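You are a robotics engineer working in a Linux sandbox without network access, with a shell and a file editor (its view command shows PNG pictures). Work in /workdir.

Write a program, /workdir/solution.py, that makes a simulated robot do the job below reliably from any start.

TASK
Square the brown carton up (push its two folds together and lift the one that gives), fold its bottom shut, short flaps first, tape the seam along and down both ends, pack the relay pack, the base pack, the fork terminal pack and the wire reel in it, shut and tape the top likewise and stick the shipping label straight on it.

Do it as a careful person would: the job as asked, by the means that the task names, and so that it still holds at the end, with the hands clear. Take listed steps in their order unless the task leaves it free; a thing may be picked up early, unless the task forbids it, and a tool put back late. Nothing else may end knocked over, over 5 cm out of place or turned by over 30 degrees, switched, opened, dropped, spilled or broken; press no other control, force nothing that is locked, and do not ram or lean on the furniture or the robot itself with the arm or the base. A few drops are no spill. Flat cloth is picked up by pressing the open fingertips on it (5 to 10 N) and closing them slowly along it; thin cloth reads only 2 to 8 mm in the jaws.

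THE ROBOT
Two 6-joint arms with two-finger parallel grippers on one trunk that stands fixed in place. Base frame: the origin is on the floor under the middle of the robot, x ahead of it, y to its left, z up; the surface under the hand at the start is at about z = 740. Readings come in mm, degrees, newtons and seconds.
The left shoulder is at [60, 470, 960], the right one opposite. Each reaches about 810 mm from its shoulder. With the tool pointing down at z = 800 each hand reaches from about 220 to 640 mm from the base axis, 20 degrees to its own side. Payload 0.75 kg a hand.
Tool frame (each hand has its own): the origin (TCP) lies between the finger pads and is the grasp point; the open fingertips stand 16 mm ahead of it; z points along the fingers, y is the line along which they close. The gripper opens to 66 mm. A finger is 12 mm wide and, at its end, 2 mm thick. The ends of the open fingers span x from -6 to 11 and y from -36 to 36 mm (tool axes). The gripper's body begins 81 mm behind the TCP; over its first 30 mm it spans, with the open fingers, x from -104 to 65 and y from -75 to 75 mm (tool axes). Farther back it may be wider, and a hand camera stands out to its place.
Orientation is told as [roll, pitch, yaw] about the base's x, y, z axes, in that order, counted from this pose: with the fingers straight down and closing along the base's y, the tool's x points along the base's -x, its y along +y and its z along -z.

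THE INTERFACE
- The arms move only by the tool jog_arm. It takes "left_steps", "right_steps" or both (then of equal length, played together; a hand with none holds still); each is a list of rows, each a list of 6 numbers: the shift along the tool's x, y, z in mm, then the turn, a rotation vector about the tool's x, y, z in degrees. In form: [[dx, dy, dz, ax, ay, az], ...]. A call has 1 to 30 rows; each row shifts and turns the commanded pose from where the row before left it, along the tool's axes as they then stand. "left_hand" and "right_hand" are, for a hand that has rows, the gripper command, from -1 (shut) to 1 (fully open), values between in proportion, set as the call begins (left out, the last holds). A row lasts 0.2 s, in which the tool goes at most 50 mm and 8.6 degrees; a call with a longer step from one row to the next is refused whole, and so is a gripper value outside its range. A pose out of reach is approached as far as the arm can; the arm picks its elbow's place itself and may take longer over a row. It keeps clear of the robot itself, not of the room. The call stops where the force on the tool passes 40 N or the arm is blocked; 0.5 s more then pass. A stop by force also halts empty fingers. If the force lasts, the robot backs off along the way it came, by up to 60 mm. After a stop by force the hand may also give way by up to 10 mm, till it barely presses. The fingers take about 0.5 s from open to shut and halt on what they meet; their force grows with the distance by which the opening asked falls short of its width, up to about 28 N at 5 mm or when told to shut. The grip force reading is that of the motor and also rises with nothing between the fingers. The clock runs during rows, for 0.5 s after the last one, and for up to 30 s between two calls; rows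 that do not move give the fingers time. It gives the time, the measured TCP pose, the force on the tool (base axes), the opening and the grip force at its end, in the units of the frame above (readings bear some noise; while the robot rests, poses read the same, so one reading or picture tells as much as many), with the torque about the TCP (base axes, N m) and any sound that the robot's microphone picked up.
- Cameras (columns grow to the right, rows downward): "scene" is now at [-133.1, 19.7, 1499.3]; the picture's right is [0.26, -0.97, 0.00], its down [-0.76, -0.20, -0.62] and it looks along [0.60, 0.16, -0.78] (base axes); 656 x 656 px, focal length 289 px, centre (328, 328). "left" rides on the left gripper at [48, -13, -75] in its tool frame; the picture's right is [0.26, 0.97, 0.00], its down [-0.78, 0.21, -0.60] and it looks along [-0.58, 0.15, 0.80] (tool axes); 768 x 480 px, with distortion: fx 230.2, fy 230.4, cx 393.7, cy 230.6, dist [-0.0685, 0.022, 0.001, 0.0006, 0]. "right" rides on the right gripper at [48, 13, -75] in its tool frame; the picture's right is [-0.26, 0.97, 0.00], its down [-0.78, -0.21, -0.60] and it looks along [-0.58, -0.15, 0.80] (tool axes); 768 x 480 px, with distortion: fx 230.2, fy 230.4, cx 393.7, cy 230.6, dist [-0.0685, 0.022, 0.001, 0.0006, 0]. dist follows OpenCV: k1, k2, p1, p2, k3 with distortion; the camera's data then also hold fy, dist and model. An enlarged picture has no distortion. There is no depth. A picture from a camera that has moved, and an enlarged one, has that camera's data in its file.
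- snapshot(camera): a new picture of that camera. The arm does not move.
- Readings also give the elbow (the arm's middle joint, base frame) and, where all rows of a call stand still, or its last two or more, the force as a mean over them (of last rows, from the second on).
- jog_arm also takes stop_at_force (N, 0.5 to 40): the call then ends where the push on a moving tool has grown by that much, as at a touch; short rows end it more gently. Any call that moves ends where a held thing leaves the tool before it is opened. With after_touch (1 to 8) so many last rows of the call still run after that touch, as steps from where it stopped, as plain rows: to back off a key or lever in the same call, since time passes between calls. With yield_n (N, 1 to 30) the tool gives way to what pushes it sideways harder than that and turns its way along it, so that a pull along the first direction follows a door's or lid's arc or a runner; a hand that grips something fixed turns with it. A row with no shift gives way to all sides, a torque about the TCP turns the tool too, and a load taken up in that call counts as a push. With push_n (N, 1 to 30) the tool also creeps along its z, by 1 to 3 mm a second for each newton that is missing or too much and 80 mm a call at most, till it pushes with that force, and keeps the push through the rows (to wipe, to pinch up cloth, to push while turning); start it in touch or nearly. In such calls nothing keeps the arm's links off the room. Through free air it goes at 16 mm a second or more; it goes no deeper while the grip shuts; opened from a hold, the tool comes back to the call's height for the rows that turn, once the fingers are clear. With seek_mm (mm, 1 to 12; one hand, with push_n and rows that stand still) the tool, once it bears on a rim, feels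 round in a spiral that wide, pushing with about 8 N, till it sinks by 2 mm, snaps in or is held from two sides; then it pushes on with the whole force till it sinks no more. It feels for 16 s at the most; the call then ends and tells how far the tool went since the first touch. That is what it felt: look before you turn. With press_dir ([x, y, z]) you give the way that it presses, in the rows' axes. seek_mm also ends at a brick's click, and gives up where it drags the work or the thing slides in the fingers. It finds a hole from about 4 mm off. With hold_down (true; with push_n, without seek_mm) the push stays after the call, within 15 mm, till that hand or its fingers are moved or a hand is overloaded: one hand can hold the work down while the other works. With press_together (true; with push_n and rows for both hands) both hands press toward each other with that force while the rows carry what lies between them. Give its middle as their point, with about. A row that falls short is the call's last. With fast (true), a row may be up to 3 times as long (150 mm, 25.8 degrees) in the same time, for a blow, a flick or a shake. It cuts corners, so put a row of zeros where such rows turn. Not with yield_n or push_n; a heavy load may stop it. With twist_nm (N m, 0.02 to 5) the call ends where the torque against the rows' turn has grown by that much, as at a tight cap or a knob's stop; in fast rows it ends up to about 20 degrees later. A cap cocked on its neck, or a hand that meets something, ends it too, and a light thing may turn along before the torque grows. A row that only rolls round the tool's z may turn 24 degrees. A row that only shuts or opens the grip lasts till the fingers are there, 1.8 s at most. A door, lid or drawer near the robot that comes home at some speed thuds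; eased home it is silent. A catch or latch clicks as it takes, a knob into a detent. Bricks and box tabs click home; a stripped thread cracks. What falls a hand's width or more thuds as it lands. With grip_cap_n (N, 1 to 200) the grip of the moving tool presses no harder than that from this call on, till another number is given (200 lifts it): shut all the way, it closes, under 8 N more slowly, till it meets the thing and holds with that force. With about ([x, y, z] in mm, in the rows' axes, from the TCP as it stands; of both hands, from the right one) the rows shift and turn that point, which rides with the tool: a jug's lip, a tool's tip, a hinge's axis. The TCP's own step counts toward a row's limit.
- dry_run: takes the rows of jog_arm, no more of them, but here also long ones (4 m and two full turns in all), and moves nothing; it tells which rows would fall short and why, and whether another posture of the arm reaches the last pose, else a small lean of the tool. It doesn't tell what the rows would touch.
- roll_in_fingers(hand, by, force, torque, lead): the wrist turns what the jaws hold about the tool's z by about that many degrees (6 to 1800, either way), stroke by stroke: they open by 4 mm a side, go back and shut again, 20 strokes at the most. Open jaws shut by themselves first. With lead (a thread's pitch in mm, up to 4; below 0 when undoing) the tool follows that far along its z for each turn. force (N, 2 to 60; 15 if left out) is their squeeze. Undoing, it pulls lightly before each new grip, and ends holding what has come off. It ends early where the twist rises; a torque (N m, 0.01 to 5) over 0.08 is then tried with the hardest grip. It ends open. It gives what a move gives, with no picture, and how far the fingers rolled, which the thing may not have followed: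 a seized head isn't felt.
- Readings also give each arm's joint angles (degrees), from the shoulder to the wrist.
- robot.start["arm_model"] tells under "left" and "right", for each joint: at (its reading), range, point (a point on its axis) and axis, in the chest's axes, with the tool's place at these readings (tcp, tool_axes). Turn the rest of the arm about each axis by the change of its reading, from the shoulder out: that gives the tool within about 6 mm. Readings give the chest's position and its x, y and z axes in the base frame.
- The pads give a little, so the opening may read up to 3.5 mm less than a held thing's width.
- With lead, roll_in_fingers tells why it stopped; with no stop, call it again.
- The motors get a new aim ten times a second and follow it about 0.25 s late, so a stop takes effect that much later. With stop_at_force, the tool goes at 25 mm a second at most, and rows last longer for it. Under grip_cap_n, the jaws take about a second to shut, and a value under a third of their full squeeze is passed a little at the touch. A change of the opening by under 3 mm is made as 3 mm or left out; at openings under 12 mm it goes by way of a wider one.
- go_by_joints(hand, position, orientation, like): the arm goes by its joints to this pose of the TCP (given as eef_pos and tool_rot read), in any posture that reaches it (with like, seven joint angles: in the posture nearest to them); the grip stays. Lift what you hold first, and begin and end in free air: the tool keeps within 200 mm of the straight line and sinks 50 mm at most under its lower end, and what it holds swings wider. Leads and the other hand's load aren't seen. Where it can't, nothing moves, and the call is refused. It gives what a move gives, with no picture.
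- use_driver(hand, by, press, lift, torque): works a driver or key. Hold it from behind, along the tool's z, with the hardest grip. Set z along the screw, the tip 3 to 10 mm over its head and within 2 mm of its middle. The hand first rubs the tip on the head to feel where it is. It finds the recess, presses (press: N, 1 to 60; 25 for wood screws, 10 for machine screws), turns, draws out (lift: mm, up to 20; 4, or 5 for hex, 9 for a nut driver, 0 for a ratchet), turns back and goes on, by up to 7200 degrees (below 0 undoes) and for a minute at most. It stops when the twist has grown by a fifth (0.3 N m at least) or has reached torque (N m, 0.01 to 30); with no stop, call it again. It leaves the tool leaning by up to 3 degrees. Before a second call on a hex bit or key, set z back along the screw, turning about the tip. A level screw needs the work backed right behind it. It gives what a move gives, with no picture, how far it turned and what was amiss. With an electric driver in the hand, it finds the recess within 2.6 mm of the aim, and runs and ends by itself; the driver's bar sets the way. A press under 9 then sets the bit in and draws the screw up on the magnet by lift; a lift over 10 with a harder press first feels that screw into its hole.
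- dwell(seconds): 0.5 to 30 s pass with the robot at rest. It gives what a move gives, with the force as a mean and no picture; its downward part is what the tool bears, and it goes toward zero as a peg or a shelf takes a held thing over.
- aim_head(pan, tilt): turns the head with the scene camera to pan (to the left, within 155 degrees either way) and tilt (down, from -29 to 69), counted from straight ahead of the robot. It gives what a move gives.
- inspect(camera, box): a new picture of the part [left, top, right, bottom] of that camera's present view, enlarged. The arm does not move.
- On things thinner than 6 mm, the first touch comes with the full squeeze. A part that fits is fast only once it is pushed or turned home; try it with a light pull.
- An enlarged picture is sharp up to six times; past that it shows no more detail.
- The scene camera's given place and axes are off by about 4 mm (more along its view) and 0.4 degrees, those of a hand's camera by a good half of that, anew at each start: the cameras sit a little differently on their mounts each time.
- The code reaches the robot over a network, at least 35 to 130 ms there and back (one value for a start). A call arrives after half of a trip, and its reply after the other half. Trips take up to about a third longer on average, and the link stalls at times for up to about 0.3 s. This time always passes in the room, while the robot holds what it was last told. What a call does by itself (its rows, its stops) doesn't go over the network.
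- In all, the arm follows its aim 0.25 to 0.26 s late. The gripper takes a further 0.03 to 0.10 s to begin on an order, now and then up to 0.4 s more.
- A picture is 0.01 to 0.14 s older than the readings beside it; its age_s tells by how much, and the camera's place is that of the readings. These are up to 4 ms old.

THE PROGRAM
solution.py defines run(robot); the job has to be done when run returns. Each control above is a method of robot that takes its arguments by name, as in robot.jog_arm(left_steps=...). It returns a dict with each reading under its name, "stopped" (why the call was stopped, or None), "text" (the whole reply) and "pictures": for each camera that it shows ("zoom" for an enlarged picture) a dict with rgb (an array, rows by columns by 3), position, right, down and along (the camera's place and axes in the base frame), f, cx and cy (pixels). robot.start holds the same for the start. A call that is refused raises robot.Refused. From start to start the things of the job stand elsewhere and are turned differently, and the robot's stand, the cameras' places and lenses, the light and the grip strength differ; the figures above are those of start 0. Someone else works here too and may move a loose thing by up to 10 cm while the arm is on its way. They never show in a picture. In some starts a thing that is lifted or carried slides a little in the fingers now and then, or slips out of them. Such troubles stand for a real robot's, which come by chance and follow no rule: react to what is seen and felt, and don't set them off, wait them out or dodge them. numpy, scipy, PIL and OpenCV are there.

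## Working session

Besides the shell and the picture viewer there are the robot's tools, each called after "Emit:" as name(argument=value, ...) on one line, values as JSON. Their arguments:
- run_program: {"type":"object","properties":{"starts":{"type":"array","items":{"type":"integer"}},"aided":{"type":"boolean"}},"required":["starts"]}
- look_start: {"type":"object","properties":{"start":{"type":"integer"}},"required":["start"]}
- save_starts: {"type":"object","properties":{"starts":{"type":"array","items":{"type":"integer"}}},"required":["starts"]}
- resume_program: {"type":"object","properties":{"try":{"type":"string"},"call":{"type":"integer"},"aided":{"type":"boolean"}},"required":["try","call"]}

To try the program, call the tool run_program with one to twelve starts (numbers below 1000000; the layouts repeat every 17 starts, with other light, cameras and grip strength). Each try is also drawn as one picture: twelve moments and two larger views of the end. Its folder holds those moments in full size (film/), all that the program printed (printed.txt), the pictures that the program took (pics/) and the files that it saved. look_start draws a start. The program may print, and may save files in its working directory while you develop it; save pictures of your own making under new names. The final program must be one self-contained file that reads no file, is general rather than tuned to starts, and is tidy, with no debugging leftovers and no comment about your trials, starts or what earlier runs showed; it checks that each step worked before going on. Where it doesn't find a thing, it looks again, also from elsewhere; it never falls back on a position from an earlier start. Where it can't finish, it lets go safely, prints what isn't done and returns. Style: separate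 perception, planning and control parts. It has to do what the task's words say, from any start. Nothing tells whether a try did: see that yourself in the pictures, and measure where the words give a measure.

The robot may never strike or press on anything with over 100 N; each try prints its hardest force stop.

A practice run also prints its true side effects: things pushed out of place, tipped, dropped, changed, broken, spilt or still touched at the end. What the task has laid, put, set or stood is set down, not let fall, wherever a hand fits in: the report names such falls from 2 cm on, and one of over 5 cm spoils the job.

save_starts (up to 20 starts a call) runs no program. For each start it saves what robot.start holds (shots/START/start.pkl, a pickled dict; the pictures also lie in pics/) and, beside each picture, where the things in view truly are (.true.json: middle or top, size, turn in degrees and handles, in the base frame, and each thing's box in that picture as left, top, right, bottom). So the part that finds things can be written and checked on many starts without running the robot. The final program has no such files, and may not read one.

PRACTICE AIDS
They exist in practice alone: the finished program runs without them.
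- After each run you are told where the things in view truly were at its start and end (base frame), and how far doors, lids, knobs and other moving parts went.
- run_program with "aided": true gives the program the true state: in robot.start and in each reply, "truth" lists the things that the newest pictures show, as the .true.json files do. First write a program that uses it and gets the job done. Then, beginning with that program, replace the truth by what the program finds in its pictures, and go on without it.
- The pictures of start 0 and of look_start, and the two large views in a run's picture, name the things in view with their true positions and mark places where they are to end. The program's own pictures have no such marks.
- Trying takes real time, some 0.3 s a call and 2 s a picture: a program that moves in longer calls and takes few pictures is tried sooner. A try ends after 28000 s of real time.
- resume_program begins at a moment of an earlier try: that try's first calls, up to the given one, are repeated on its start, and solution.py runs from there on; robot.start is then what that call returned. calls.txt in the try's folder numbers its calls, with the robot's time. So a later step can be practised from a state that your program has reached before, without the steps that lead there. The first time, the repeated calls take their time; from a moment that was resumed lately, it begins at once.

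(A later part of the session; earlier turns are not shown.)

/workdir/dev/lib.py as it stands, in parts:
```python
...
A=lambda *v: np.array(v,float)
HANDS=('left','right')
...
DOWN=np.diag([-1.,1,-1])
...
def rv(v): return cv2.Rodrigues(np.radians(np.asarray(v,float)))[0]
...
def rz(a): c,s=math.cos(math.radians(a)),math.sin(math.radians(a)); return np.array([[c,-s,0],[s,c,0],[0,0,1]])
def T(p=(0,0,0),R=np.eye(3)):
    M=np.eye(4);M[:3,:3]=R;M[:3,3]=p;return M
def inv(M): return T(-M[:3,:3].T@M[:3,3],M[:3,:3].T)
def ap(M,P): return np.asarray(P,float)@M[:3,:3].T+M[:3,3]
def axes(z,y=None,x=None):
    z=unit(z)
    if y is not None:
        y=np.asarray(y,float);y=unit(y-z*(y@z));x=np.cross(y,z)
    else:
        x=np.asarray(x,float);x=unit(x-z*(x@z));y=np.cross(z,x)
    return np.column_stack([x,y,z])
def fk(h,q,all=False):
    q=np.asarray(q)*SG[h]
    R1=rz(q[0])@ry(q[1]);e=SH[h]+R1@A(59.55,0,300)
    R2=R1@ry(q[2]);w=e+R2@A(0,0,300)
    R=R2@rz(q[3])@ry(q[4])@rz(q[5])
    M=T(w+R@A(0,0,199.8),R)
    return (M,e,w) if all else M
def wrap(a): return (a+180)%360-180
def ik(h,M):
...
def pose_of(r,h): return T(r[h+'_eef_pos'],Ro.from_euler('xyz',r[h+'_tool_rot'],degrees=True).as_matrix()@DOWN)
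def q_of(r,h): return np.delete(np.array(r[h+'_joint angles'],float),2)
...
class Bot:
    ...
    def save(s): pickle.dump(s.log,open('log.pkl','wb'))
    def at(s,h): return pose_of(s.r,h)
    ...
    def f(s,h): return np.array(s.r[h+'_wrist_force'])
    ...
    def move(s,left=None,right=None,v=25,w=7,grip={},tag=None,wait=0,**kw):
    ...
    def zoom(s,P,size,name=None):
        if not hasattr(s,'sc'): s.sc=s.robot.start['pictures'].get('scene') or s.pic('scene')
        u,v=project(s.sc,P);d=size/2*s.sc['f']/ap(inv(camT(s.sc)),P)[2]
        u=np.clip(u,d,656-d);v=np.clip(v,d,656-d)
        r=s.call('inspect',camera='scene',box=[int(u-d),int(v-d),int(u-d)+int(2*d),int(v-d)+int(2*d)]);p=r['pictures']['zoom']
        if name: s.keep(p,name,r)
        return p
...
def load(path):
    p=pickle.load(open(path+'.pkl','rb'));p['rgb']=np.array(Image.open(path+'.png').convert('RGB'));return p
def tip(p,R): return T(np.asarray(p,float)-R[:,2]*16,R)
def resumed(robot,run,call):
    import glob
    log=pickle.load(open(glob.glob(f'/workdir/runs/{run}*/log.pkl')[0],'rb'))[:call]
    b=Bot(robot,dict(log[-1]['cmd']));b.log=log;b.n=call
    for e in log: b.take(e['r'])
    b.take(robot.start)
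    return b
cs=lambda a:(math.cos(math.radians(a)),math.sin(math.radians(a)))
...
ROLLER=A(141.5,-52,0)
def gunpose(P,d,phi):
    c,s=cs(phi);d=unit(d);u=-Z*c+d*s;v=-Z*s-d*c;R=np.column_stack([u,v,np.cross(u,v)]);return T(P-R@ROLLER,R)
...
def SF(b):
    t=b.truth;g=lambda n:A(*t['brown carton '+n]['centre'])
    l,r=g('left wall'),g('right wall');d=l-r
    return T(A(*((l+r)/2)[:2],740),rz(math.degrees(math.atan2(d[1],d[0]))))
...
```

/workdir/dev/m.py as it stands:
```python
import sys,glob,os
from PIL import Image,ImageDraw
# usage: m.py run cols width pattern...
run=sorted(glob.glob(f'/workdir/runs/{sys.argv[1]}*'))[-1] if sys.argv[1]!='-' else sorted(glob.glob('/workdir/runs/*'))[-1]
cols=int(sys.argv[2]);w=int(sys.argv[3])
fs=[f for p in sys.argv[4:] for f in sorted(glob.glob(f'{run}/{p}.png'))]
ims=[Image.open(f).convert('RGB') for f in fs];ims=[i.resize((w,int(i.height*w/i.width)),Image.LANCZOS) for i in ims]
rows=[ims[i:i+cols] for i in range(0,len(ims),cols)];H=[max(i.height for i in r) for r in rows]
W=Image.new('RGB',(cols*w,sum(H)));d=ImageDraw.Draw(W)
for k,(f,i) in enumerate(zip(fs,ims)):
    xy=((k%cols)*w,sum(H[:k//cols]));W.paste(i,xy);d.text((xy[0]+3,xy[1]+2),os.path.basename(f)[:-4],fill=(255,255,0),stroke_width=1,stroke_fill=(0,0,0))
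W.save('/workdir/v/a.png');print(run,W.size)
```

View /workdir/v/a.png

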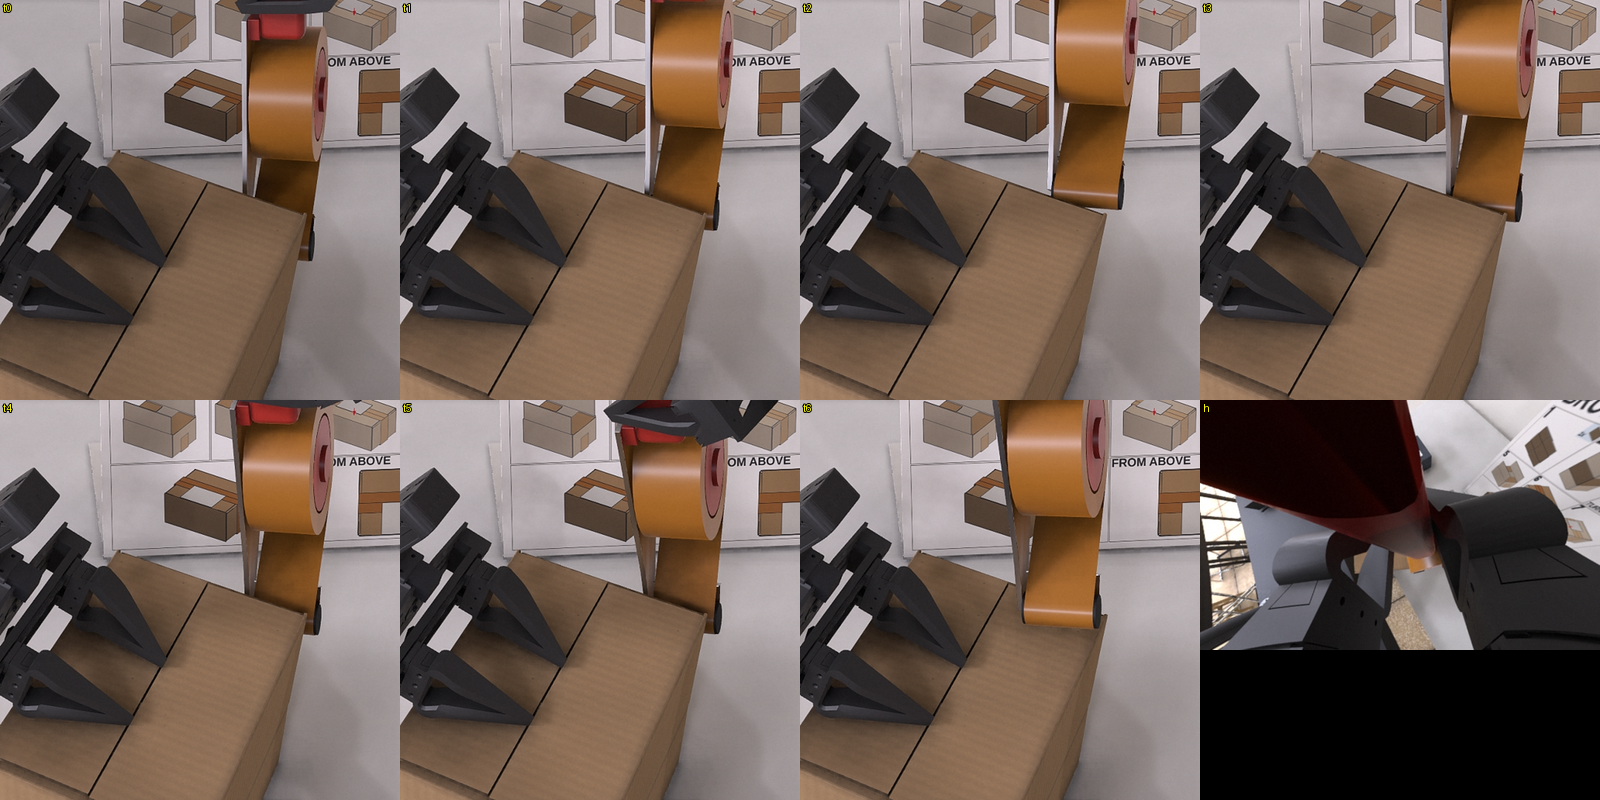

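```bash
cd /workdir; cat > dev/g1.py <<'E'
import sys; sys.path.insert(0,'/workdir/dev')
from lib import *
log=pickle.load(open('runs/035_start10/log.pkl','rb'))
for i,e in enumerate(log):
    r=e['r']
    if i<88 or 'right_eef_pos' not in r: continue
    for t in r.get('truth',[]):
        if t['name']=='red tape gun':
            M=pose_of(r,'right');c=ap(inv(M),t['centre']);h=ap(inv(M),t['handles'][0])
            print(i+1,e['name'],c,h,round(math.degrees(math.atan2((c-h)[2],-(c-h)[0])),1),t['tilt'],t['yaw'],r['right_opening'],q_of(r,'right'))
E
python3 dev/g1.py; python3 dev/m.py 035 2 800 t2 t6
```

```text
91 jog_arm [-48.3  13.5 -10.6] [44.7 -3.7 -9.4] -0.7 0 3.0 55.0 [  5.4  27.1 116.3  -0.1  37.3   2.4]
92 jog_arm [-49.5  16.3 -11.7] [ 44.5  -0.9 -10.9] -0.5 0 3.0 21.9 [  5.1  27.2 116.6   0.2  36.7   2. ]
93 jog_arm [-50.2  20.   15.9] [ 27.1   0.7 -36.6] 34.2 36 5.0 19.8 [ 5.1  4.2 96.5 -0.2 82.7  2. ]
94 jog_arm [-50.1  19.7  15.8] [ 27.    0.4 -35.8] 33.8 36 5.0 19.6 [ 5.1  4.1 96.4 -0.2 82.8  2. ]
95 jog_arm [-53.   20.   16.9] [ 26.5   1.6 -31.6] 31.4 78 -117.0 19.6 [ 22.    4.8  77.1  35.9  64.8 130.8]
97 jog_arm [-67.2  22.3  22.3] [ 14.8   6.3 -23.5] 29.2 79 -159.0 19.6 [ 19.7  44.3  16.1  39.7  87.2 150.4]
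98 go_by_joints [-62.5  21.   17.7] [ 18.6   2.5 -28.9] 29.9 78 -158.0 19.6 [ 19.7  45.   16.9  39.5  87.2 150.2]
99 jog_arm [-52.2  20.2  15.4] [ 27.4   1.5 -32.9] 31.3 81 -167.0 19.6 [ 20.6  37.7  56.2  46.9  63.4 130.4]
100 jog_arm [-53.1  20.   15.1] [ 27.2   1.9 -32.8] 30.8 80 -166.0 19.6 [ 21.3  35.7  60.8  47.2  61.1 129.2]
101 jog_arm [-52.2  20.2  15.6] [ 26.9   1.7 -33.3] 31.7 80 -166.0 19.6 [ 21.4  34.   63.4  47.2  59.6 128.5]
102 jog_arm [-52.7  21.9  15.3] [ 26.    0.3 -32.8] 31.4 80 -162.0 19.6 [ 21.9  33.7  59.1  45.2  63.1 132.7]
105 jog_arm [-53.   22.6  15.2] [ 26.4   0.2 -33.3] 31.4 80 -162.0 19.6 [ 22.   33.5  52.7  43.3  67.5 137.5]
107 jog_arm [-53.   22.8  15.2] [ 25.6   0.5 -32.5] 31.3 80 -161.0 19.6 [ 22.2  33.3  48.4  42.   70.2 140.7]
109 jog_arm [-52.9  23.2  15.8] [ 25.5   0.4 -32.2] 31.5 79 -144.0 19.6 [ 25.   27.1  59.3  38.6  62.  137.6]
111 jog_arm [-52.9  25.3  16.5] [ 24.8  -1.5 -32.2] 32.1 78 -108.0 20.2 [ 28.7  20.8  70.4  35.2  53.  135. ]
113 jog_arm [-52.6  28.4  16.5] [ 22.9  -3.9 -31.4] 32.4 77 -71.0 21.9 [ 33.6  15.8  77.   29.3  47.  136.2]
115 jog_arm [-56.6  22.5  16.6] [ 23.4   0.8 -29.9] 30.2 77 -104.0 19.6 [ 36.7  15.5  65.8  26.5  57.3 145.1]
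/workdir/runs/035_start10 (1600, 800)
```

View /workdir/v/a.png

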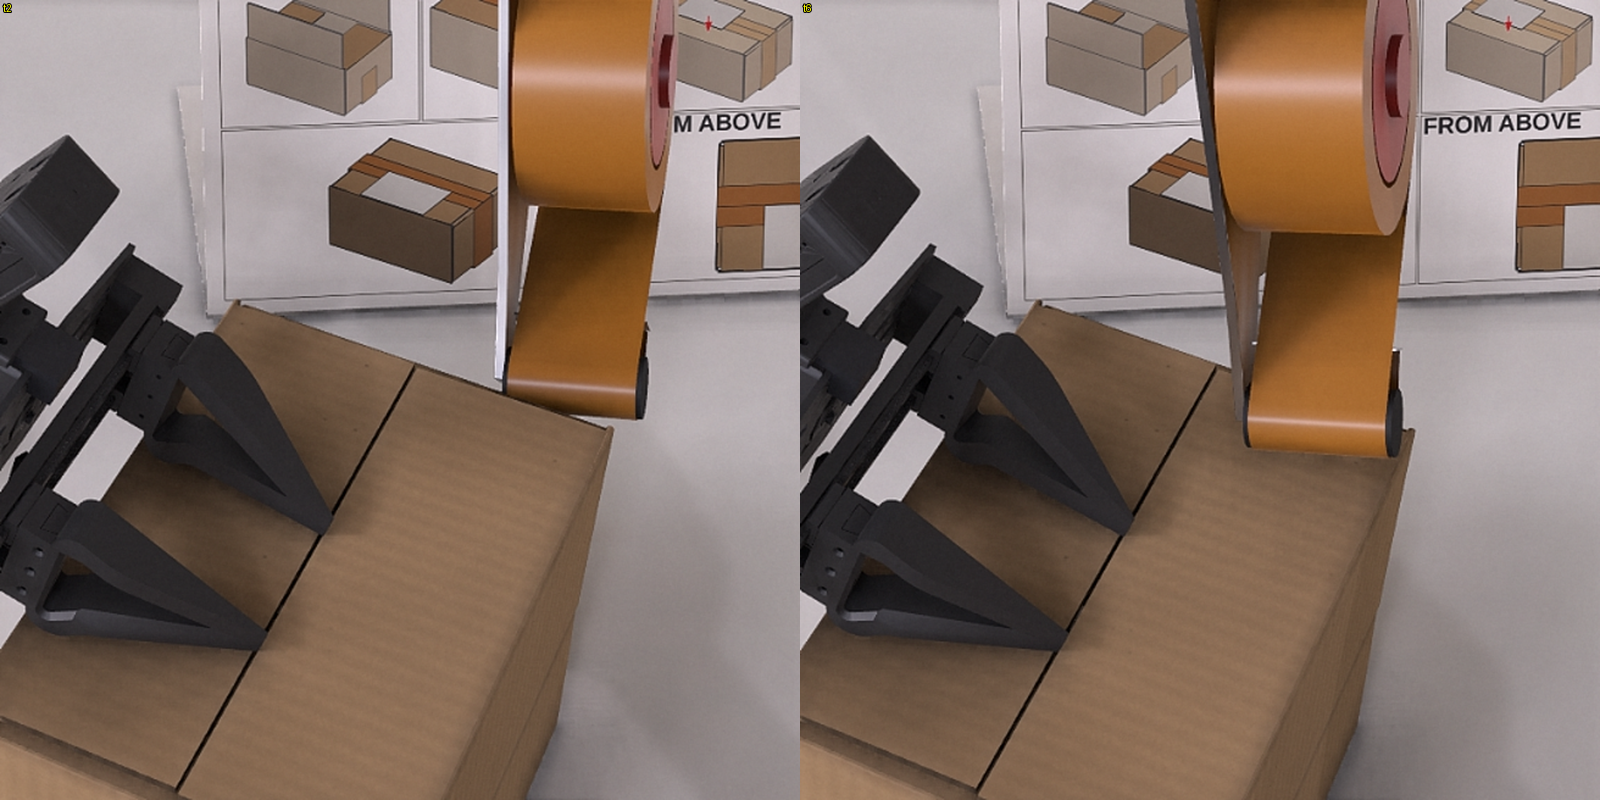

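```bash
cd /workdir; cat > dev/g2.py <<'E'
import sys; sys.path.insert(0,'/workdir/dev')
from lib import *
from scipy.optimize import least_squares
log=pickle.load(open('runs/035_start10/log.pkl','rb'))
D=[]
for i,e in enumerate(log):
    r=e['r']
    if 'right_eef_pos' not in r: continue
    for t in r.get('truth',[]):
        if t['name']=='red tape gun':
            if i+1==91: print('handle',rz(-t['yaw'])@(A(*t['handles'][0])-t['centre']))
            if i+1 in(94,95,99,102,105,107,115): D.append((pose_of(r,'right'),t))
def res(x):
    o=[]
    for M,t in D:
        G=M@inv(T(x[:3],rv(x[3:])@DOWN))
        o+=list(G[:3,3]-t['centre'])+list(ap(G,(-94,-17,0))-t['handles'][0])+[2*(math.degrees(math.acos(abs(G[2,2])))-t['tilt']),2*wrap(math.degrees(math.atan2(G[1,0],G[0,0]))-t['yaw'])*np.hypot(G[0,0],G[1,0])]
    return np.array(o)
s=least_squares(res,A(-46,-17,-8,0,-31,0));print(s.x);print(s.fun.reshape(-1,8))
for h in HANDS:
    pq=None
    for i,e in enumerate(log[:96]):
        if e['name']!='jog_arm' or h+'_steps' not in e['kw']: continue
        q=ik(h,e['cmd'][h]);m=ik(h,pose_of(e['r'],h))
        if not q or not m: continue
        if pq is not None and (i<22 or i>84): print(h[0],i+1,np.round(q[0]-pq).astype(int),np.array2string(m[0]-q[0],precision=2))
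        pq=q[0]
E
python3 dev/g2.py
```

```text
handle [-93.  -17.2   0. ]
[-54.9 -16.5 -15.7  10.  -29.2  -4.9]
[[ 3.1  1.7 -0.3  0.5  0.6 -3.1 -4.1  0.8]
 [ 0.7 -1.3  0.4 -0.9 -0.7  0.7 -0.4  2.9]
 [ 0.4 -0.6 -1.4 -0.9 -0.2 -0.7 -0.   1.9]
 [-0.8  0.5 -0.5  0.7 -0.1  0.1  0.7 -0.3]
 [-1.3  1.  -0.2  0.7  0.  -0.5  1.3 -0.5]
 [-1.5  1.1 -0.2  0.7 -0.   0.7  1.7 -1.1]
 [-0.5  2.1  3.   0.1 -0.3  4.2  1.8 -1.8]]
l 5 [-17 -26  26   0   0 -17] [-0.42  0.98  0.09 -0.05  0.09 -0.19]
l 7 [ -2  30 -14  67 -10 -60] [ 0.34 -1.04 -0.34 -0.59  0.6   0.72]
l 8 [ 3  2 -3  1 -1  3] [-1.8  -0.88 -0.11 -0.61  0.84  0.1 ]
l 16 [ -6 -11   7  -6   5   2] [0. 0. 0. 0. 0. 0.]
r 2 [ 0  1  0  0 -1 -1] [ 0.21 -2.01  0.03  0.46  0.52  0.22]
r 3 [ 5 -4  9  2 -4 -3] [-2.32 -1.33 -1.53  0.62 -0.32  0.09]
r 4 [-13 -32  10  -3  24  -5] [-0.15  0.63  0.61  0.86 -0.   -0.48]
r 7 [-18  15  28  44 -31 -59] [ 0.09 -0.35  0.07  1.54  0.77 -1.32]
r 8 [ 5  2 -3  2 -2  2] [-2.5  -0.48  0.52  1.27  0.53 -1.79]
r 9 [ 4  1 -3 -1 -1  6] [-6.1  -0.72  1.08 -0.38 -0.26 -2.  ]
r 10 [  8 -15 -11 -26  13  38] [-2.   -0.35  0.53  0.84 -0.34 -1.03]
r 11 [ 2  1 -3 -2  1  4] [-1.08 -0.81  0.81  0.83  0.15 -1.09]
r 12 [-21  -8  18   7   2 -28] [ 0.32  0.95 -0.12  1.37 -0.04 -0.89]
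r 14 [-7 25  3 49 17 34] [0.34 0.09 0.21 0.59 0.73 0.06]
r 15 [ 22 -17 -12 -26 -22  52] [-1.83  0.35  0.92  1.22  0.29 -1.62]
r 17 [ 10   5 -15 -24  -1  31] [-1.57 -0.79  1.75  0.49 -0.12 -1.58]
r 18 [  6   9 -15 -16   5  19] [-1.96 -2.92  1.2   0.72  0.01 -0.98]
r 21 [-10 -13  21  24  -5 -29] [0. 0. 0. 0. 0. 0.]
r 22 [ -8   8  12  43   5 -51] [-0.16 -0.36  0.07 -0.69 -0.04  1.04]
r 86 [ -2 -11  -3  -1  14   0] [ 0.46  1.72  0.94 -0.01 -0.16  0.02]
r 89 [-39 -16   5  -7  32 -61] [ 0.48  0.99  1.42  0.25 -0.52  0.76]
r 91 [ -5  39  11   0 -50  -8] [ 0.6   0.33 -0.03 -0.12  0.4   0.69]
r 92 [0 0 0 0 0 0] [ 0.37  0.44  0.16  0.2  -0.1   0.31]
r 93 [  0 -25 -21   0  46   0] [ 0.29  2.05  1.57 -0.19 -0.31  0.21]
r 94 [0 0 0 0 0 0] [ 0.34  1.96  1.53 -0.19 -0.28  0.26]
r 95 [ 17   1 -19  37 -18 129] [ 0.07  1.46  1.42 -0.78  0.26 -0.31]
```

```bash
cd /workdir; cat > solution.py <<'E'
import sys; sys.path.insert(0,'/workdir/dev')
from lib import *
def run(robot):
    b=resumed(robot,'034',96)
    try:
        S=SF(b);d=S[:3,0];H=T((-54.9,-16.5,-15.7),rv((10,-29.2,-4.9))@DOWN)
        def g(x,z,phi,y=0):
            q=ik('right',gunpose(ap(S,(x,y,z)),d,phi)@H)[0]
            return fk('right',q-A(0,1.3,1.2,0,0,0))
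        def st(tag):
            t=b.truth['red tape gun'];G=b.at('right')@inv(H)
            print(b.n,tag,'roller',ap(inv(S)@G,ROLLER),'w',100*(inv(S)@G)[:3,2],'F',b.f('right')@S[:3,:3],t['tilt'],'dc',ap(inv(S),t['centre'])-ap(inv(S),G[:3,3]),'S',ap(inv(S),SF(b)[:3,3])[:2])
        b.move(right=[g(-150,230,0,60),g(-150,125,0)],v=12);st('pre')
        k=0
        for x,z,phi in ((-125,125,0),(-110,125,0),(-95,125,0),(-95,160,0),(-100,185,0),(-100,195,0),(-85,190,0),(-70,180,0),(-50,180,0),(-50,240,0)):
            b.move(right=g(x,z,phi,-5),v=5,w=3);st(f'{x} {z}')
            if z>150: b.zoom(ap(S,(-80,0,180)),260,f't{k}');k+=1
    finally: b.save()
E
```

```text
(no output)
```

Emit:
resume_program(try="034_start10", call=96, aided=true)

```text
start 10: the program ran to its end; ended at 278 s after 19 calls; force stops 0; side effects: spares carton back bottom is still touched; spares carton front bottom is still touched; spares gun is still touched; picture: runs/036_start10/film.png
truly, at the start (base frame, mm): brown carton middle [475.0, -16.0, 742.0], turned -96.0 degrees; relay pack middle [403.0, 147.0, 759.0], turned -83.0 degrees; brown carton inside top [430.0, -11.0, 818.0], turned -96.0 degrees; base pack middle [348.0, 294.0, 757.0], turned -166.0 degrees; fork terminal pack middle [436.0, 254.0, 755.0], turned -13.0 degrees; wire reel middle [490.0, 353.0, 758.0], turned 61.0 degrees; shipping label middle [575.0, 216.0, 815.0], turned -96.0 degrees; brown carton front bottom flap middle [386.0, -6.0, 742.0], turned to 0.0 degrees (shut 90.0, open 0.0); brown carton left bottom flap middle [394.0, 28.0, 748.0], turned to 0.0 degrees (shut 90.0, open 0.0); brown carton back bottom flap middle [371.0, -156.0, 751.0], turned to 0.0 degrees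 (shut 90.0, open 0.0); brown carton left wall middle [479.0, 19.0, 748.0], turned to 2.0 degrees (shut 90.0, open 0.0); brown carton back wall middle [459.0, -165.0, 751.0], turned to 178.0 degrees (shut 90.0, open 0.0); label feeder middle [601.0, 214.0, 777.0], turned -96.0 degrees; brown carton left top flap middle [563.0, 10.0, 748.0], turned to 0.0 degrees (shut 90.0, open 0.0); brown carton front top flap middle [563.0, -25.0, 742.0], turned to 0.0 degrees (shut 90.0, open 0.0); brown carton back top flap middle [547.0, -174.0, 751.0], turned to 0.0 degrees (shut 90.0, open 0.0)
truly, at the end (base frame, mm): brown carton middle [352.0, -117.0, 866.0], turned -25.0 degrees; relay pack middle [410.0, 329.0, 759.0], turned -91.0 degrees; brown carton inside top [384.0, -47.0, 911.0], turned -25.0 degrees; base pack middle [322.0, 367.0, 757.0], turned -130.0 degrees; fork terminal pack middle [440.0, 387.0, 755.0], turned -1.0 degrees; wire reel middle [490.0, 353.0, 758.0], turned 61.0 degrees; shipping label middle [576.0, 217.0, 815.0], turned -96.0 degrees; brown carton back bottom flap middle [402.0, -13.0, 916.0], turned to 90.4 degrees (shut 90.0, open 0.0); brown carton front bottom flap middle [368.0, -82.0, 917.0], turned to 90.4 degrees (shut 90.0, open 0.0); brown carton left bottom flap middle [318.0, -17.0, 912.0], turned to 90.8 degrees (shut 90.0, open 0.0); red tape gun middle [480.0, -85.0, 1112.0], turned -32.0 degrees; brown carton right bottom flap middle [452.0, -78.0, 912.0], turned to 91.3 degrees (shut 90.0, open 0.0); brown carton back wall middle [418.0, 22.0, 866.0], turned to 90.9 degrees (shut 90.0, open 0.0); brown carton left wall middle [283.0, -1.0, 866.0], turned to 89.1 degrees (shut 90.0, open 0.0); brown carton right wall middle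 [487.0, -94.0, 866.0], turned to 89.1 degrees (shut 90.0, open 0.0); brown carton left top flap middle [284.0, -1.0, 781.0], turned to 1.3 degrees (shut 90.0, open 0.0)
truly, parts that move: brown carton front bottom flap turns from 90 (shut) to 0 (open) degrees: 0 at the start, 0 to 90.4 on the way, 90.4 at the end; brown carton left bottom flap turns from 90 (shut) to 0 (open) degrees: 0 at the start, 0 to 91 on the way, 90.8 at the end; brown carton back bottom flap turns from 90 (shut) to 0 (open) degrees: 0 at the start, 0 to 90.4 on the way, 90.4 at the end; brown carton left wall turns from 90 (shut) to 0 (open) degrees: 2 at the start, 2 to 89.1 on the way, 89.1 at the end; brown carton back wall turns from 90 (shut) to 0 (open) degrees: 178 at the start, 90.9 to 178 on the way, 90.9 at the end; brown carton left top flap turns from 90 (shut) to 0 (open) degrees: 0 at the start, 0 to 1.3 on the way, 1.3 at the end; brown carton front top flap turns from 90 (shut) to 0 (open) degrees: 0 at the start, -1.5 to 0 on the way, -1.3 at the end; brown carton back top flap turns from 90 (shut) to 0 (open) degrees: 0 at the start, 0 to 0 on the way, 0 at the end
97 pre roller [-151.8   -0.8  128.7] w [ -0.  100.   -0.2] F [ 1.5  2.5 -0.9] 91 dc [ 1.4 -2.2 -0.5] S [0. 0.]
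98 -125 125 roller [-129.    -4.2  112.1] w [ -0.2 100.    2. ] F [ -9.1 -12.1  -5.8] 89 dc [ 1.7 -0.9 -0.5] S [0. 0.]
99 -110 125 roller [-128.8   -1.   113.7] w [  1.4 100.    1.7] F [-12.4 -11.7  -5.8] 90 dc [ 2.  -1.7 -0.9] S [0.5 0.2]
100 -95 125 roller [-119.8   -0.4  115.7] w [  1.7 100.    1.6] F [-12.2 -11.4  -6.9] 90 dc [-0.9 -1.  -0.7] S [0.5 0.2]
  ! 101 ['heard: rip']
101 -95 160 roller [-118.5    5.7  141.4] w [ 1.7 99.9  3.5] F [ -6.   -2.7 -11. ] 88 dc [-1.3 -0.9 -1.2] S [0.5 0.2]
  ! 104 ['heard: rip']
104 -100 185 roller [-118.1    3.6  167.1] w [ 0.9 99.9  3.3] F [ -5.2  -0.6 -10.8] 88 dc [-1.5 -0.9 -1.8] S [0.5 0.2]
106 -100 195 roller [-117.6    2.4  178.4] w [ 1.1 99.9  3.1] F [ -3.7  -0.7 -10.4] 88 dc [-1.6 -0.2 -2. ] S [0.5 0.2]
  ! 108 ['heard: rip']
108 -85 190 roller [-109.4   -3.2  188.1] w [  2.  100.    0.4] F [-10.6 -11.6   2.1] 90 dc [-1.3 -0.1 -2. ] S [0.5 0.2]
110 -70 180 roller [-108.1   -2.6  188.8] w [ 4.1 99.9 -1.7] F [-12.9  -8.2   4.2] 91 dc [-2.1 -0.7 -1.7] S [0.5 0.2]
112 -50 180 roller [-97.4  -3.2 189.8] w [ 3.7 99.9 -1.9] F [-13.   -7.2   5. ] 92 dc [-5.  -0.4 -1.7] S [0.5 0.2]
  ! 114 ['heard: rip']
114 -50 240 roller [-46.5  -3.  233.7] w [ -0.3 100.    1.6] F [  3.4   7.5 -10.5] 90 dc [-2.7  0.2 -3. ] S [0.5 0.2]
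```

```bash
cd /workdir; python3 dev/m.py - 4 400 't?'
```

```text
/workdir/runs/036_start10 (1600, 800)
```

View /workdir/v/a.png

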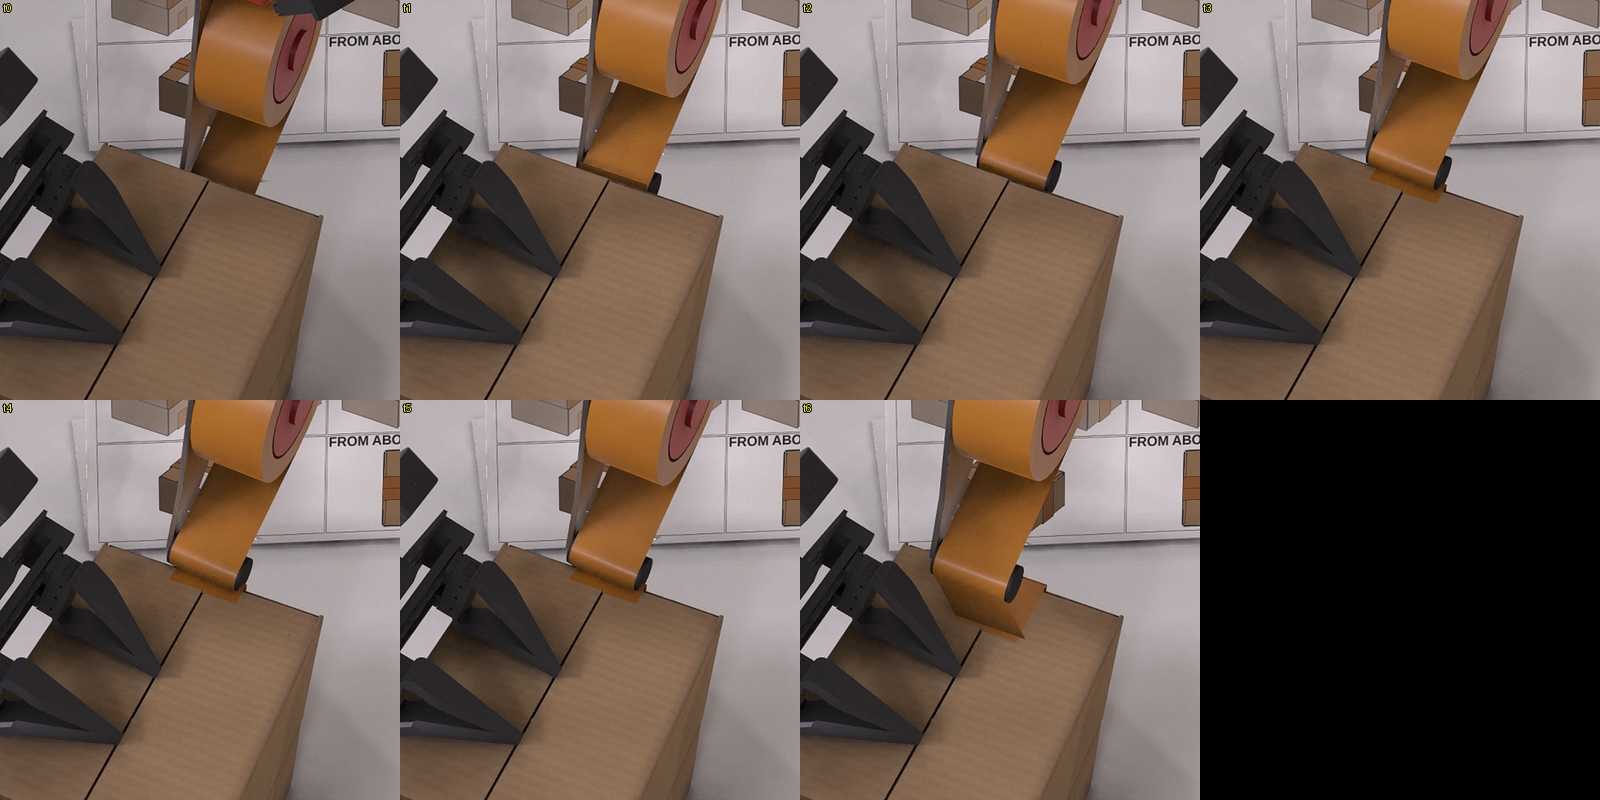

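```bash
cd /workdir; cat > dev/tp.py <<'E'
from lib import *
def setup(b):
    S=SF(b);d=S[:3,0];H=T((-54.9,-16.5,-15.7),rv((10,-29.2,-4.9))@DOWN)
    def g(x,z,phi,y=0):
        q=ik('right',gunpose(ap(S,(x,y,z)),d,phi)@H)[0]
        return fk('right',q-A(0,1.3,1.2,0,0,0))
    def st(tag):
        t=b.truth['red tape gun'];G=b.at('right')@inv(H);L=inv(S)@G;fl=[b.truth[f'brown carton {n} bottom flap']['now'] for n in ('front','back')]
        print(b.n,tag,'rol',ap(L,ROLLER),'phi',round(math.degrees(math.atan2(L[0,0],-L[2,0]))),'w',100*L[[0,2],2],'F',np.round(b.f('right')@S[:3,:3]),'S',ap(inv(S),SF(b)[:3,3])[:2],fl)
    def L(y,z,t,x=15): return S@tip((x,y,z),axes((0,cs(t)[0],-cs(t)[1]),x=(0,0,-1)))
    return S,g,st,L
E
cat > solution.py <<'E'
import sys; sys.path.insert(0,'/workdir/dev')
from tp import *
def run(robot):
    b=resumed(robot,'036',112)
    try:
        S,g,st,L=setup(b)
        for x in (-30,-10,0): b.move(right=g(x,180,10,-2),v=5,w=3);st(f'{x}')
        b.move(right=g(-30,180,10,-2),v=5,w=3);st('ease')
        b.zoom(ap(S,(0,0,180)),330,'t0')
        b.move(left=[L(0,200,18),L(-55,200,25)],v=8);st('left up');b.zoom(ap(S,(0,0,180)),330,'t1')
        b.move(left=[L(-55,160,25)],v=8);st('left down')
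        k=2
        for x,z,phi in ((40,180,15),(100,180,15),(140,180,15),(150,175,15),(145,165,15),(120,150,15),(105,120,15)):
            b.move(right=g(x,z,phi,-2),v=5,w=3);st(f'{x} {z}')
            if x>100: b.zoom(ap(S,(60,0,160)),330,f't{k}');k+=1
    finally: b.save()
E
```

```text
(no output)
```

Emit:
resume_program(try="036_start10", call=112, aided=true)

```text
start 10: the program ran to its end; ended at 300 s after 21 calls; force stops 0; side effects: spares carton back bottom is still touched; spares carton front bottom is still touched; spares gun is still touched; spares gun does not stay where it was left; picture: runs/037_start10/film.png
truly, at the start (base frame, mm): brown carton middle [475.0, -16.0, 742.0], turned -96.0 degrees; relay pack middle [403.0, 147.0, 759.0], turned -83.0 degrees; brown carton inside top [430.0, -11.0, 818.0], turned -96.0 degrees; base pack middle [348.0, 294.0, 757.0], turned -166.0 degrees; fork terminal pack middle [436.0, 254.0, 755.0], turned -13.0 degrees; wire reel middle [490.0, 353.0, 758.0], turned 61.0 degrees; shipping label middle [575.0, 216.0, 815.0], turned -96.0 degrees; brown carton front bottom flap middle [386.0, -6.0, 742.0], turned to 0.0 degrees (shut 90.0, open 0.0); brown carton left bottom flap middle [394.0, 28.0, 748.0], turned to 0.0 degrees (shut 90.0, open 0.0); brown carton back bottom flap middle [371.0, -156.0, 751.0], turned to 0.0 degrees (shut 90.0, open 0.0); brown carton left wall middle [479.0, 19.0, 748.0], turned to 2.0 degrees (shut 90.0, open 0.0); brown carton back wall middle [459.0, -165.0, 751.0], turned to 178.0 degrees (shut 90.0, open 0.0); label feeder middle [601.0, 214.0, 777.0], turned -96.0 degrees; brown carton left top flap middle [563.0, 10.0, 748.0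], turned to 0.0 degrees (shut 90.0, open 0.0); brown carton front top flap middle [563.0, -25.0, 742.0], turned to 0.0 degrees (shut 90.0, open 0.0); brown carton back top flap middle [547.0, -174.0, 751.0], turned to 0.0 degrees (shut 90.0, open 0.0)
truly, at the end (base frame, mm): brown carton middle [340.0, -66.0, 866.0], turned -37.0 degrees; relay pack middle [410.0, 329.0, 759.0], turned -91.0 degrees; brown carton inside top [386.0, -4.0, 909.0], turned -37.0 degrees; base pack middle [322.0, 367.0, 757.0], turned -130.0 degrees; fork terminal pack middle [440.0, 387.0, 755.0], turned -1.0 degrees; wire reel middle [490.0, 353.0, 758.0], turned 61.0 degrees; shipping label middle [576.0, 217.0, 815.0], turned -96.0 degrees; brown carton back bottom flap middle [411.0, 26.0, 914.0], turned to 90.6 degrees (shut 90.0, open 0.0); brown carton front bottom flap middle [363.0, -35.0, 916.0], turned to 90.5 degrees (shut 90.0, open 0.0); brown carton left bottom flap middle [328.0, 39.0, 909.0], turned to 94.0 degrees (shut 90.0, open 0.0); red tape gun middle [360.0, -33.0, 1025.0], turned 159.0 degrees; brown carton right bottom flap middle [447.0, -48.0, 908.0], turned to 95.6 degrees (shut 90.0, open 0.0); brown carton back wall middle [433.0, 56.0, 863.0], turned to 90.9 degrees (shut 90.0, open 0.0); brown carton left wall middle [297.0, 62.0, 864.0], turned to 89.1 degrees (shut 90.0, open 0.0); brown carton right wall middle [476.0, -72.0, 865.0], turned to 89.1 degrees (shut 90.0, open 0.0); brown carton front top flap middle [338.0, -69.0, 778.0], turned to -1.1 degrees (shut 90.0, open 0.0)
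truly, parts that move: brown carton front bottom flap turns from 90 (shut) to 0 (open) degrees: 0 at the start, 0 to 90.5 on the way, 90.5 at the end; brown carton left bottom flap turns from 90 (shut) to 0 (open) degrees: 0 at the start, 0 to 94 on the way, 94 at the end; brown carton back bottom flap turns from 90 (shut) to 0 (open) degrees: 0 at the start, 0 to 90.6 on the way, 90.6 at the end; brown carton left wall turns from 90 (shut) to 0 (open) degrees: 2 at the start, 2 to 89.1 on the way, 89.1 at the end; brown carton back wall turns from 90 (shut) to 0 (open) degrees: 178 at the start, 90.9 to 178 on the way, 90.9 at the end; brown carton left top flap turns from 90 (shut) to 0 (open) degrees: 0 at the start, 0 to 1.3 on the way, 1.3 at the end; brown carton front top flap turns from 90 (shut) to 0 (open) degrees: 0 at the start, -1.7 to 0 on the way, -1.1 at the end; brown carton back top flap turns from 90 (shut) to 0 (open) degrees: 0 at the start, 0 to 0 on the way, 0 at the end
113 -30 rol [-77.5  -1.4 195.9] phi 5 w [ 4.4 -3.7] F [-3.  5.  3.] S [0. 0.] [90.1, 90.4]
114 -10 rol [-72.7  -2.1 196.6] phi 4 w [ 5.6 -4.3] F [-17.  -7.   6.] S [0. 0.] [90.2, 90.4]
115 0 rol [-68.3  -1.4 196.3] phi 4 w [ 5.8 -4.5] F [-16.  -4.   8.] S [0. 0.] [90.2, 90.4]
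116 ease rol [-69.   -2.3 196.2] phi 6 w [ 3.6 -3.7] F [-2.  7.  4.] S [0. 0.] [90.2, 90.4]
119 left up rol [-57.3  -5.1 193.3] phi 7 w [ 2.5 -3.3] F [-5.  2.  4.] S [ 15.4 -37.5] [90.3, 90.4]
121 left down rol [-57.3  -5.2 193.1] phi 7 w [ 2.5 -3.3] F [-4.  2.  4.] S [ 15.8 -39.5] [90.3, 90.4]
122 40 180 rol [-45.5  -1.1 196.7] phi 7 w [ 7.8 -5.3] F [-20.  -5.   9.] S [ 15.8 -39.5] [90.5, 90.5]
  ! 123 ['heard: snap']
123 100 180 rol [ 95.9 -11.8 189. ] phi 15 w [ 1.2 -2.3] F [-5. -9.  4.] S [ 16.3 -39.3] [90.5, 90.6]
124 140 180 rol [132.4 -10.9 190.2] phi 15 w [ 1.6 -2.2] F [-6. -8.  4.] S [ 16.3 -39.3] [90.5, 90.6]
126 150 175 rol [133.  -13.8 189.6] phi 15 w [ 2.  -4.3] F [-5. -6.  6.] S [ 16.3 -39.3] [90.5, 90.6]
128 145 165 rol [132.4 -17.5 189.2] phi 15 w [ 2.7 -5.8] F [-4. -5. 10.] S [ 16.3 -39.3] [90.5, 90.6]
130 120 150 rol [130.9 -19.5 181.1] phi 17 w [ 1.6 -6.4] F [ 1. -3.  9.] S [ 16.3 -39.3] [90.5, 90.6]
132 105 120 rol [106.5 -27.6 163.1] phi 18 w [ 4.9 -8.7] F [-3. -3. 14.] S [ 16.3 -39.3] [90.5, 90.6]
```

```bash
cd /workdir; python3 dev/m.py - 4 400 't?'
```

```text
/workdir/runs/037_start10 (1600, 800)
```

View /workdir/v/a.png

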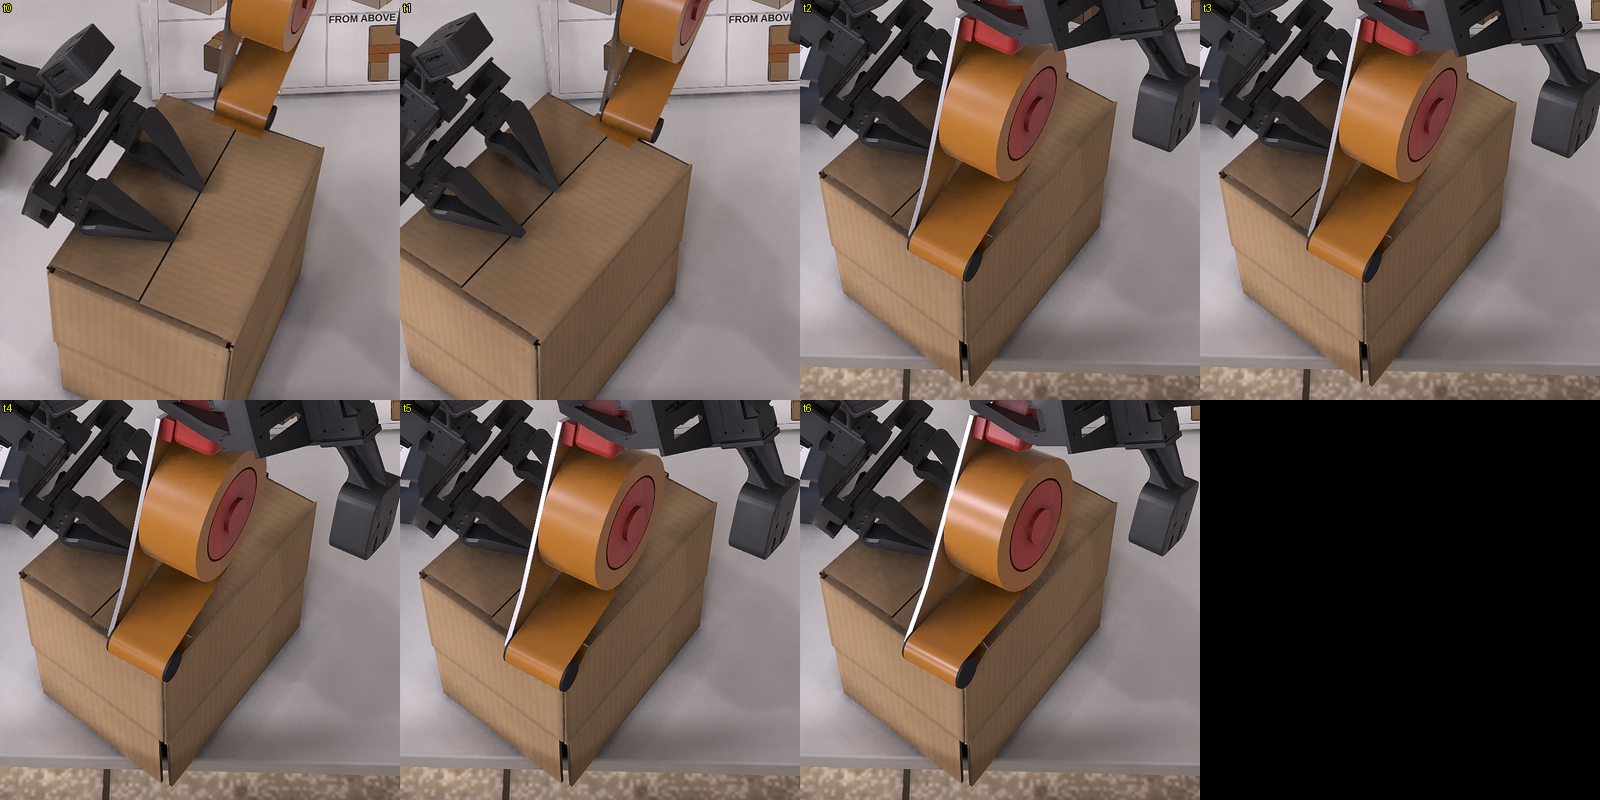

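```bash
cd /workdir; cat > solution.py <<'E'
import sys; sys.path.insert(0,'/workdir/dev')
from tp import *
def run(robot):
    b=resumed(robot,'036',108)
    try:
        S,g,st,L=setup(b)
        for x in (-110,0,122):
            print(x,[np.round(ik('right',g(x,188,p))[0][3:]).astype(int).tolist() for p in (0,-15,-30,-45,-60)])
        k=0
        for x,z,phi in ((-105,186,-20),(-105,186,-45),(-85,182,-45),(-70,182,-45),(-55,182,-45),(-40,182,-45)):
            b.move(right=g(x,z,phi,-2),v=8,w=3);st(f'{x} {z} {phi}')
            if x in (-85,-40): b.zoom(ap(S,(0,0,200)),400,f't{k}');k+=1
        b.zoom(ap(S,(-60,0,200)),160,f't{k}')
    finally: b.save()
E
ls runs/01[0-4]*/*.png | head -30
```

```text
runs/010_start10/film.png
runs/010_start10/g0.png
runs/010_start10/g1.png
runs/010_start10/g2.png
runs/010_start10/g3.png
runs/010_start10/g4.png
runs/011_start10/film.png
runs/011_start10/t0.png
runs/011_start10/t1.png
runs/011_start10/t2.png
runs/011_start10/t3.png
runs/011_start10/t4.png
runs/011_start10/t5.png
runs/011_start10/t6.png
runs/011_start10/t7.png
runs/011_start10/t8.png
runs/012_start3/film.png
runs/013_start10/film.png
runs/013_start10/h.png
runs/013_start10/t0.png
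runs/013_start10/t1.png
runs/013_start10/t2.png
runs/013_start10/t3.png
runs/013_start10/t4.png
runs/013_start10/t5.png
runs/013_start10/t6.png
runs/013_start10/t7.png
runs/013_start10/t8.png
runs/014_start10/film.png
runs/014_start10/t0.png
```

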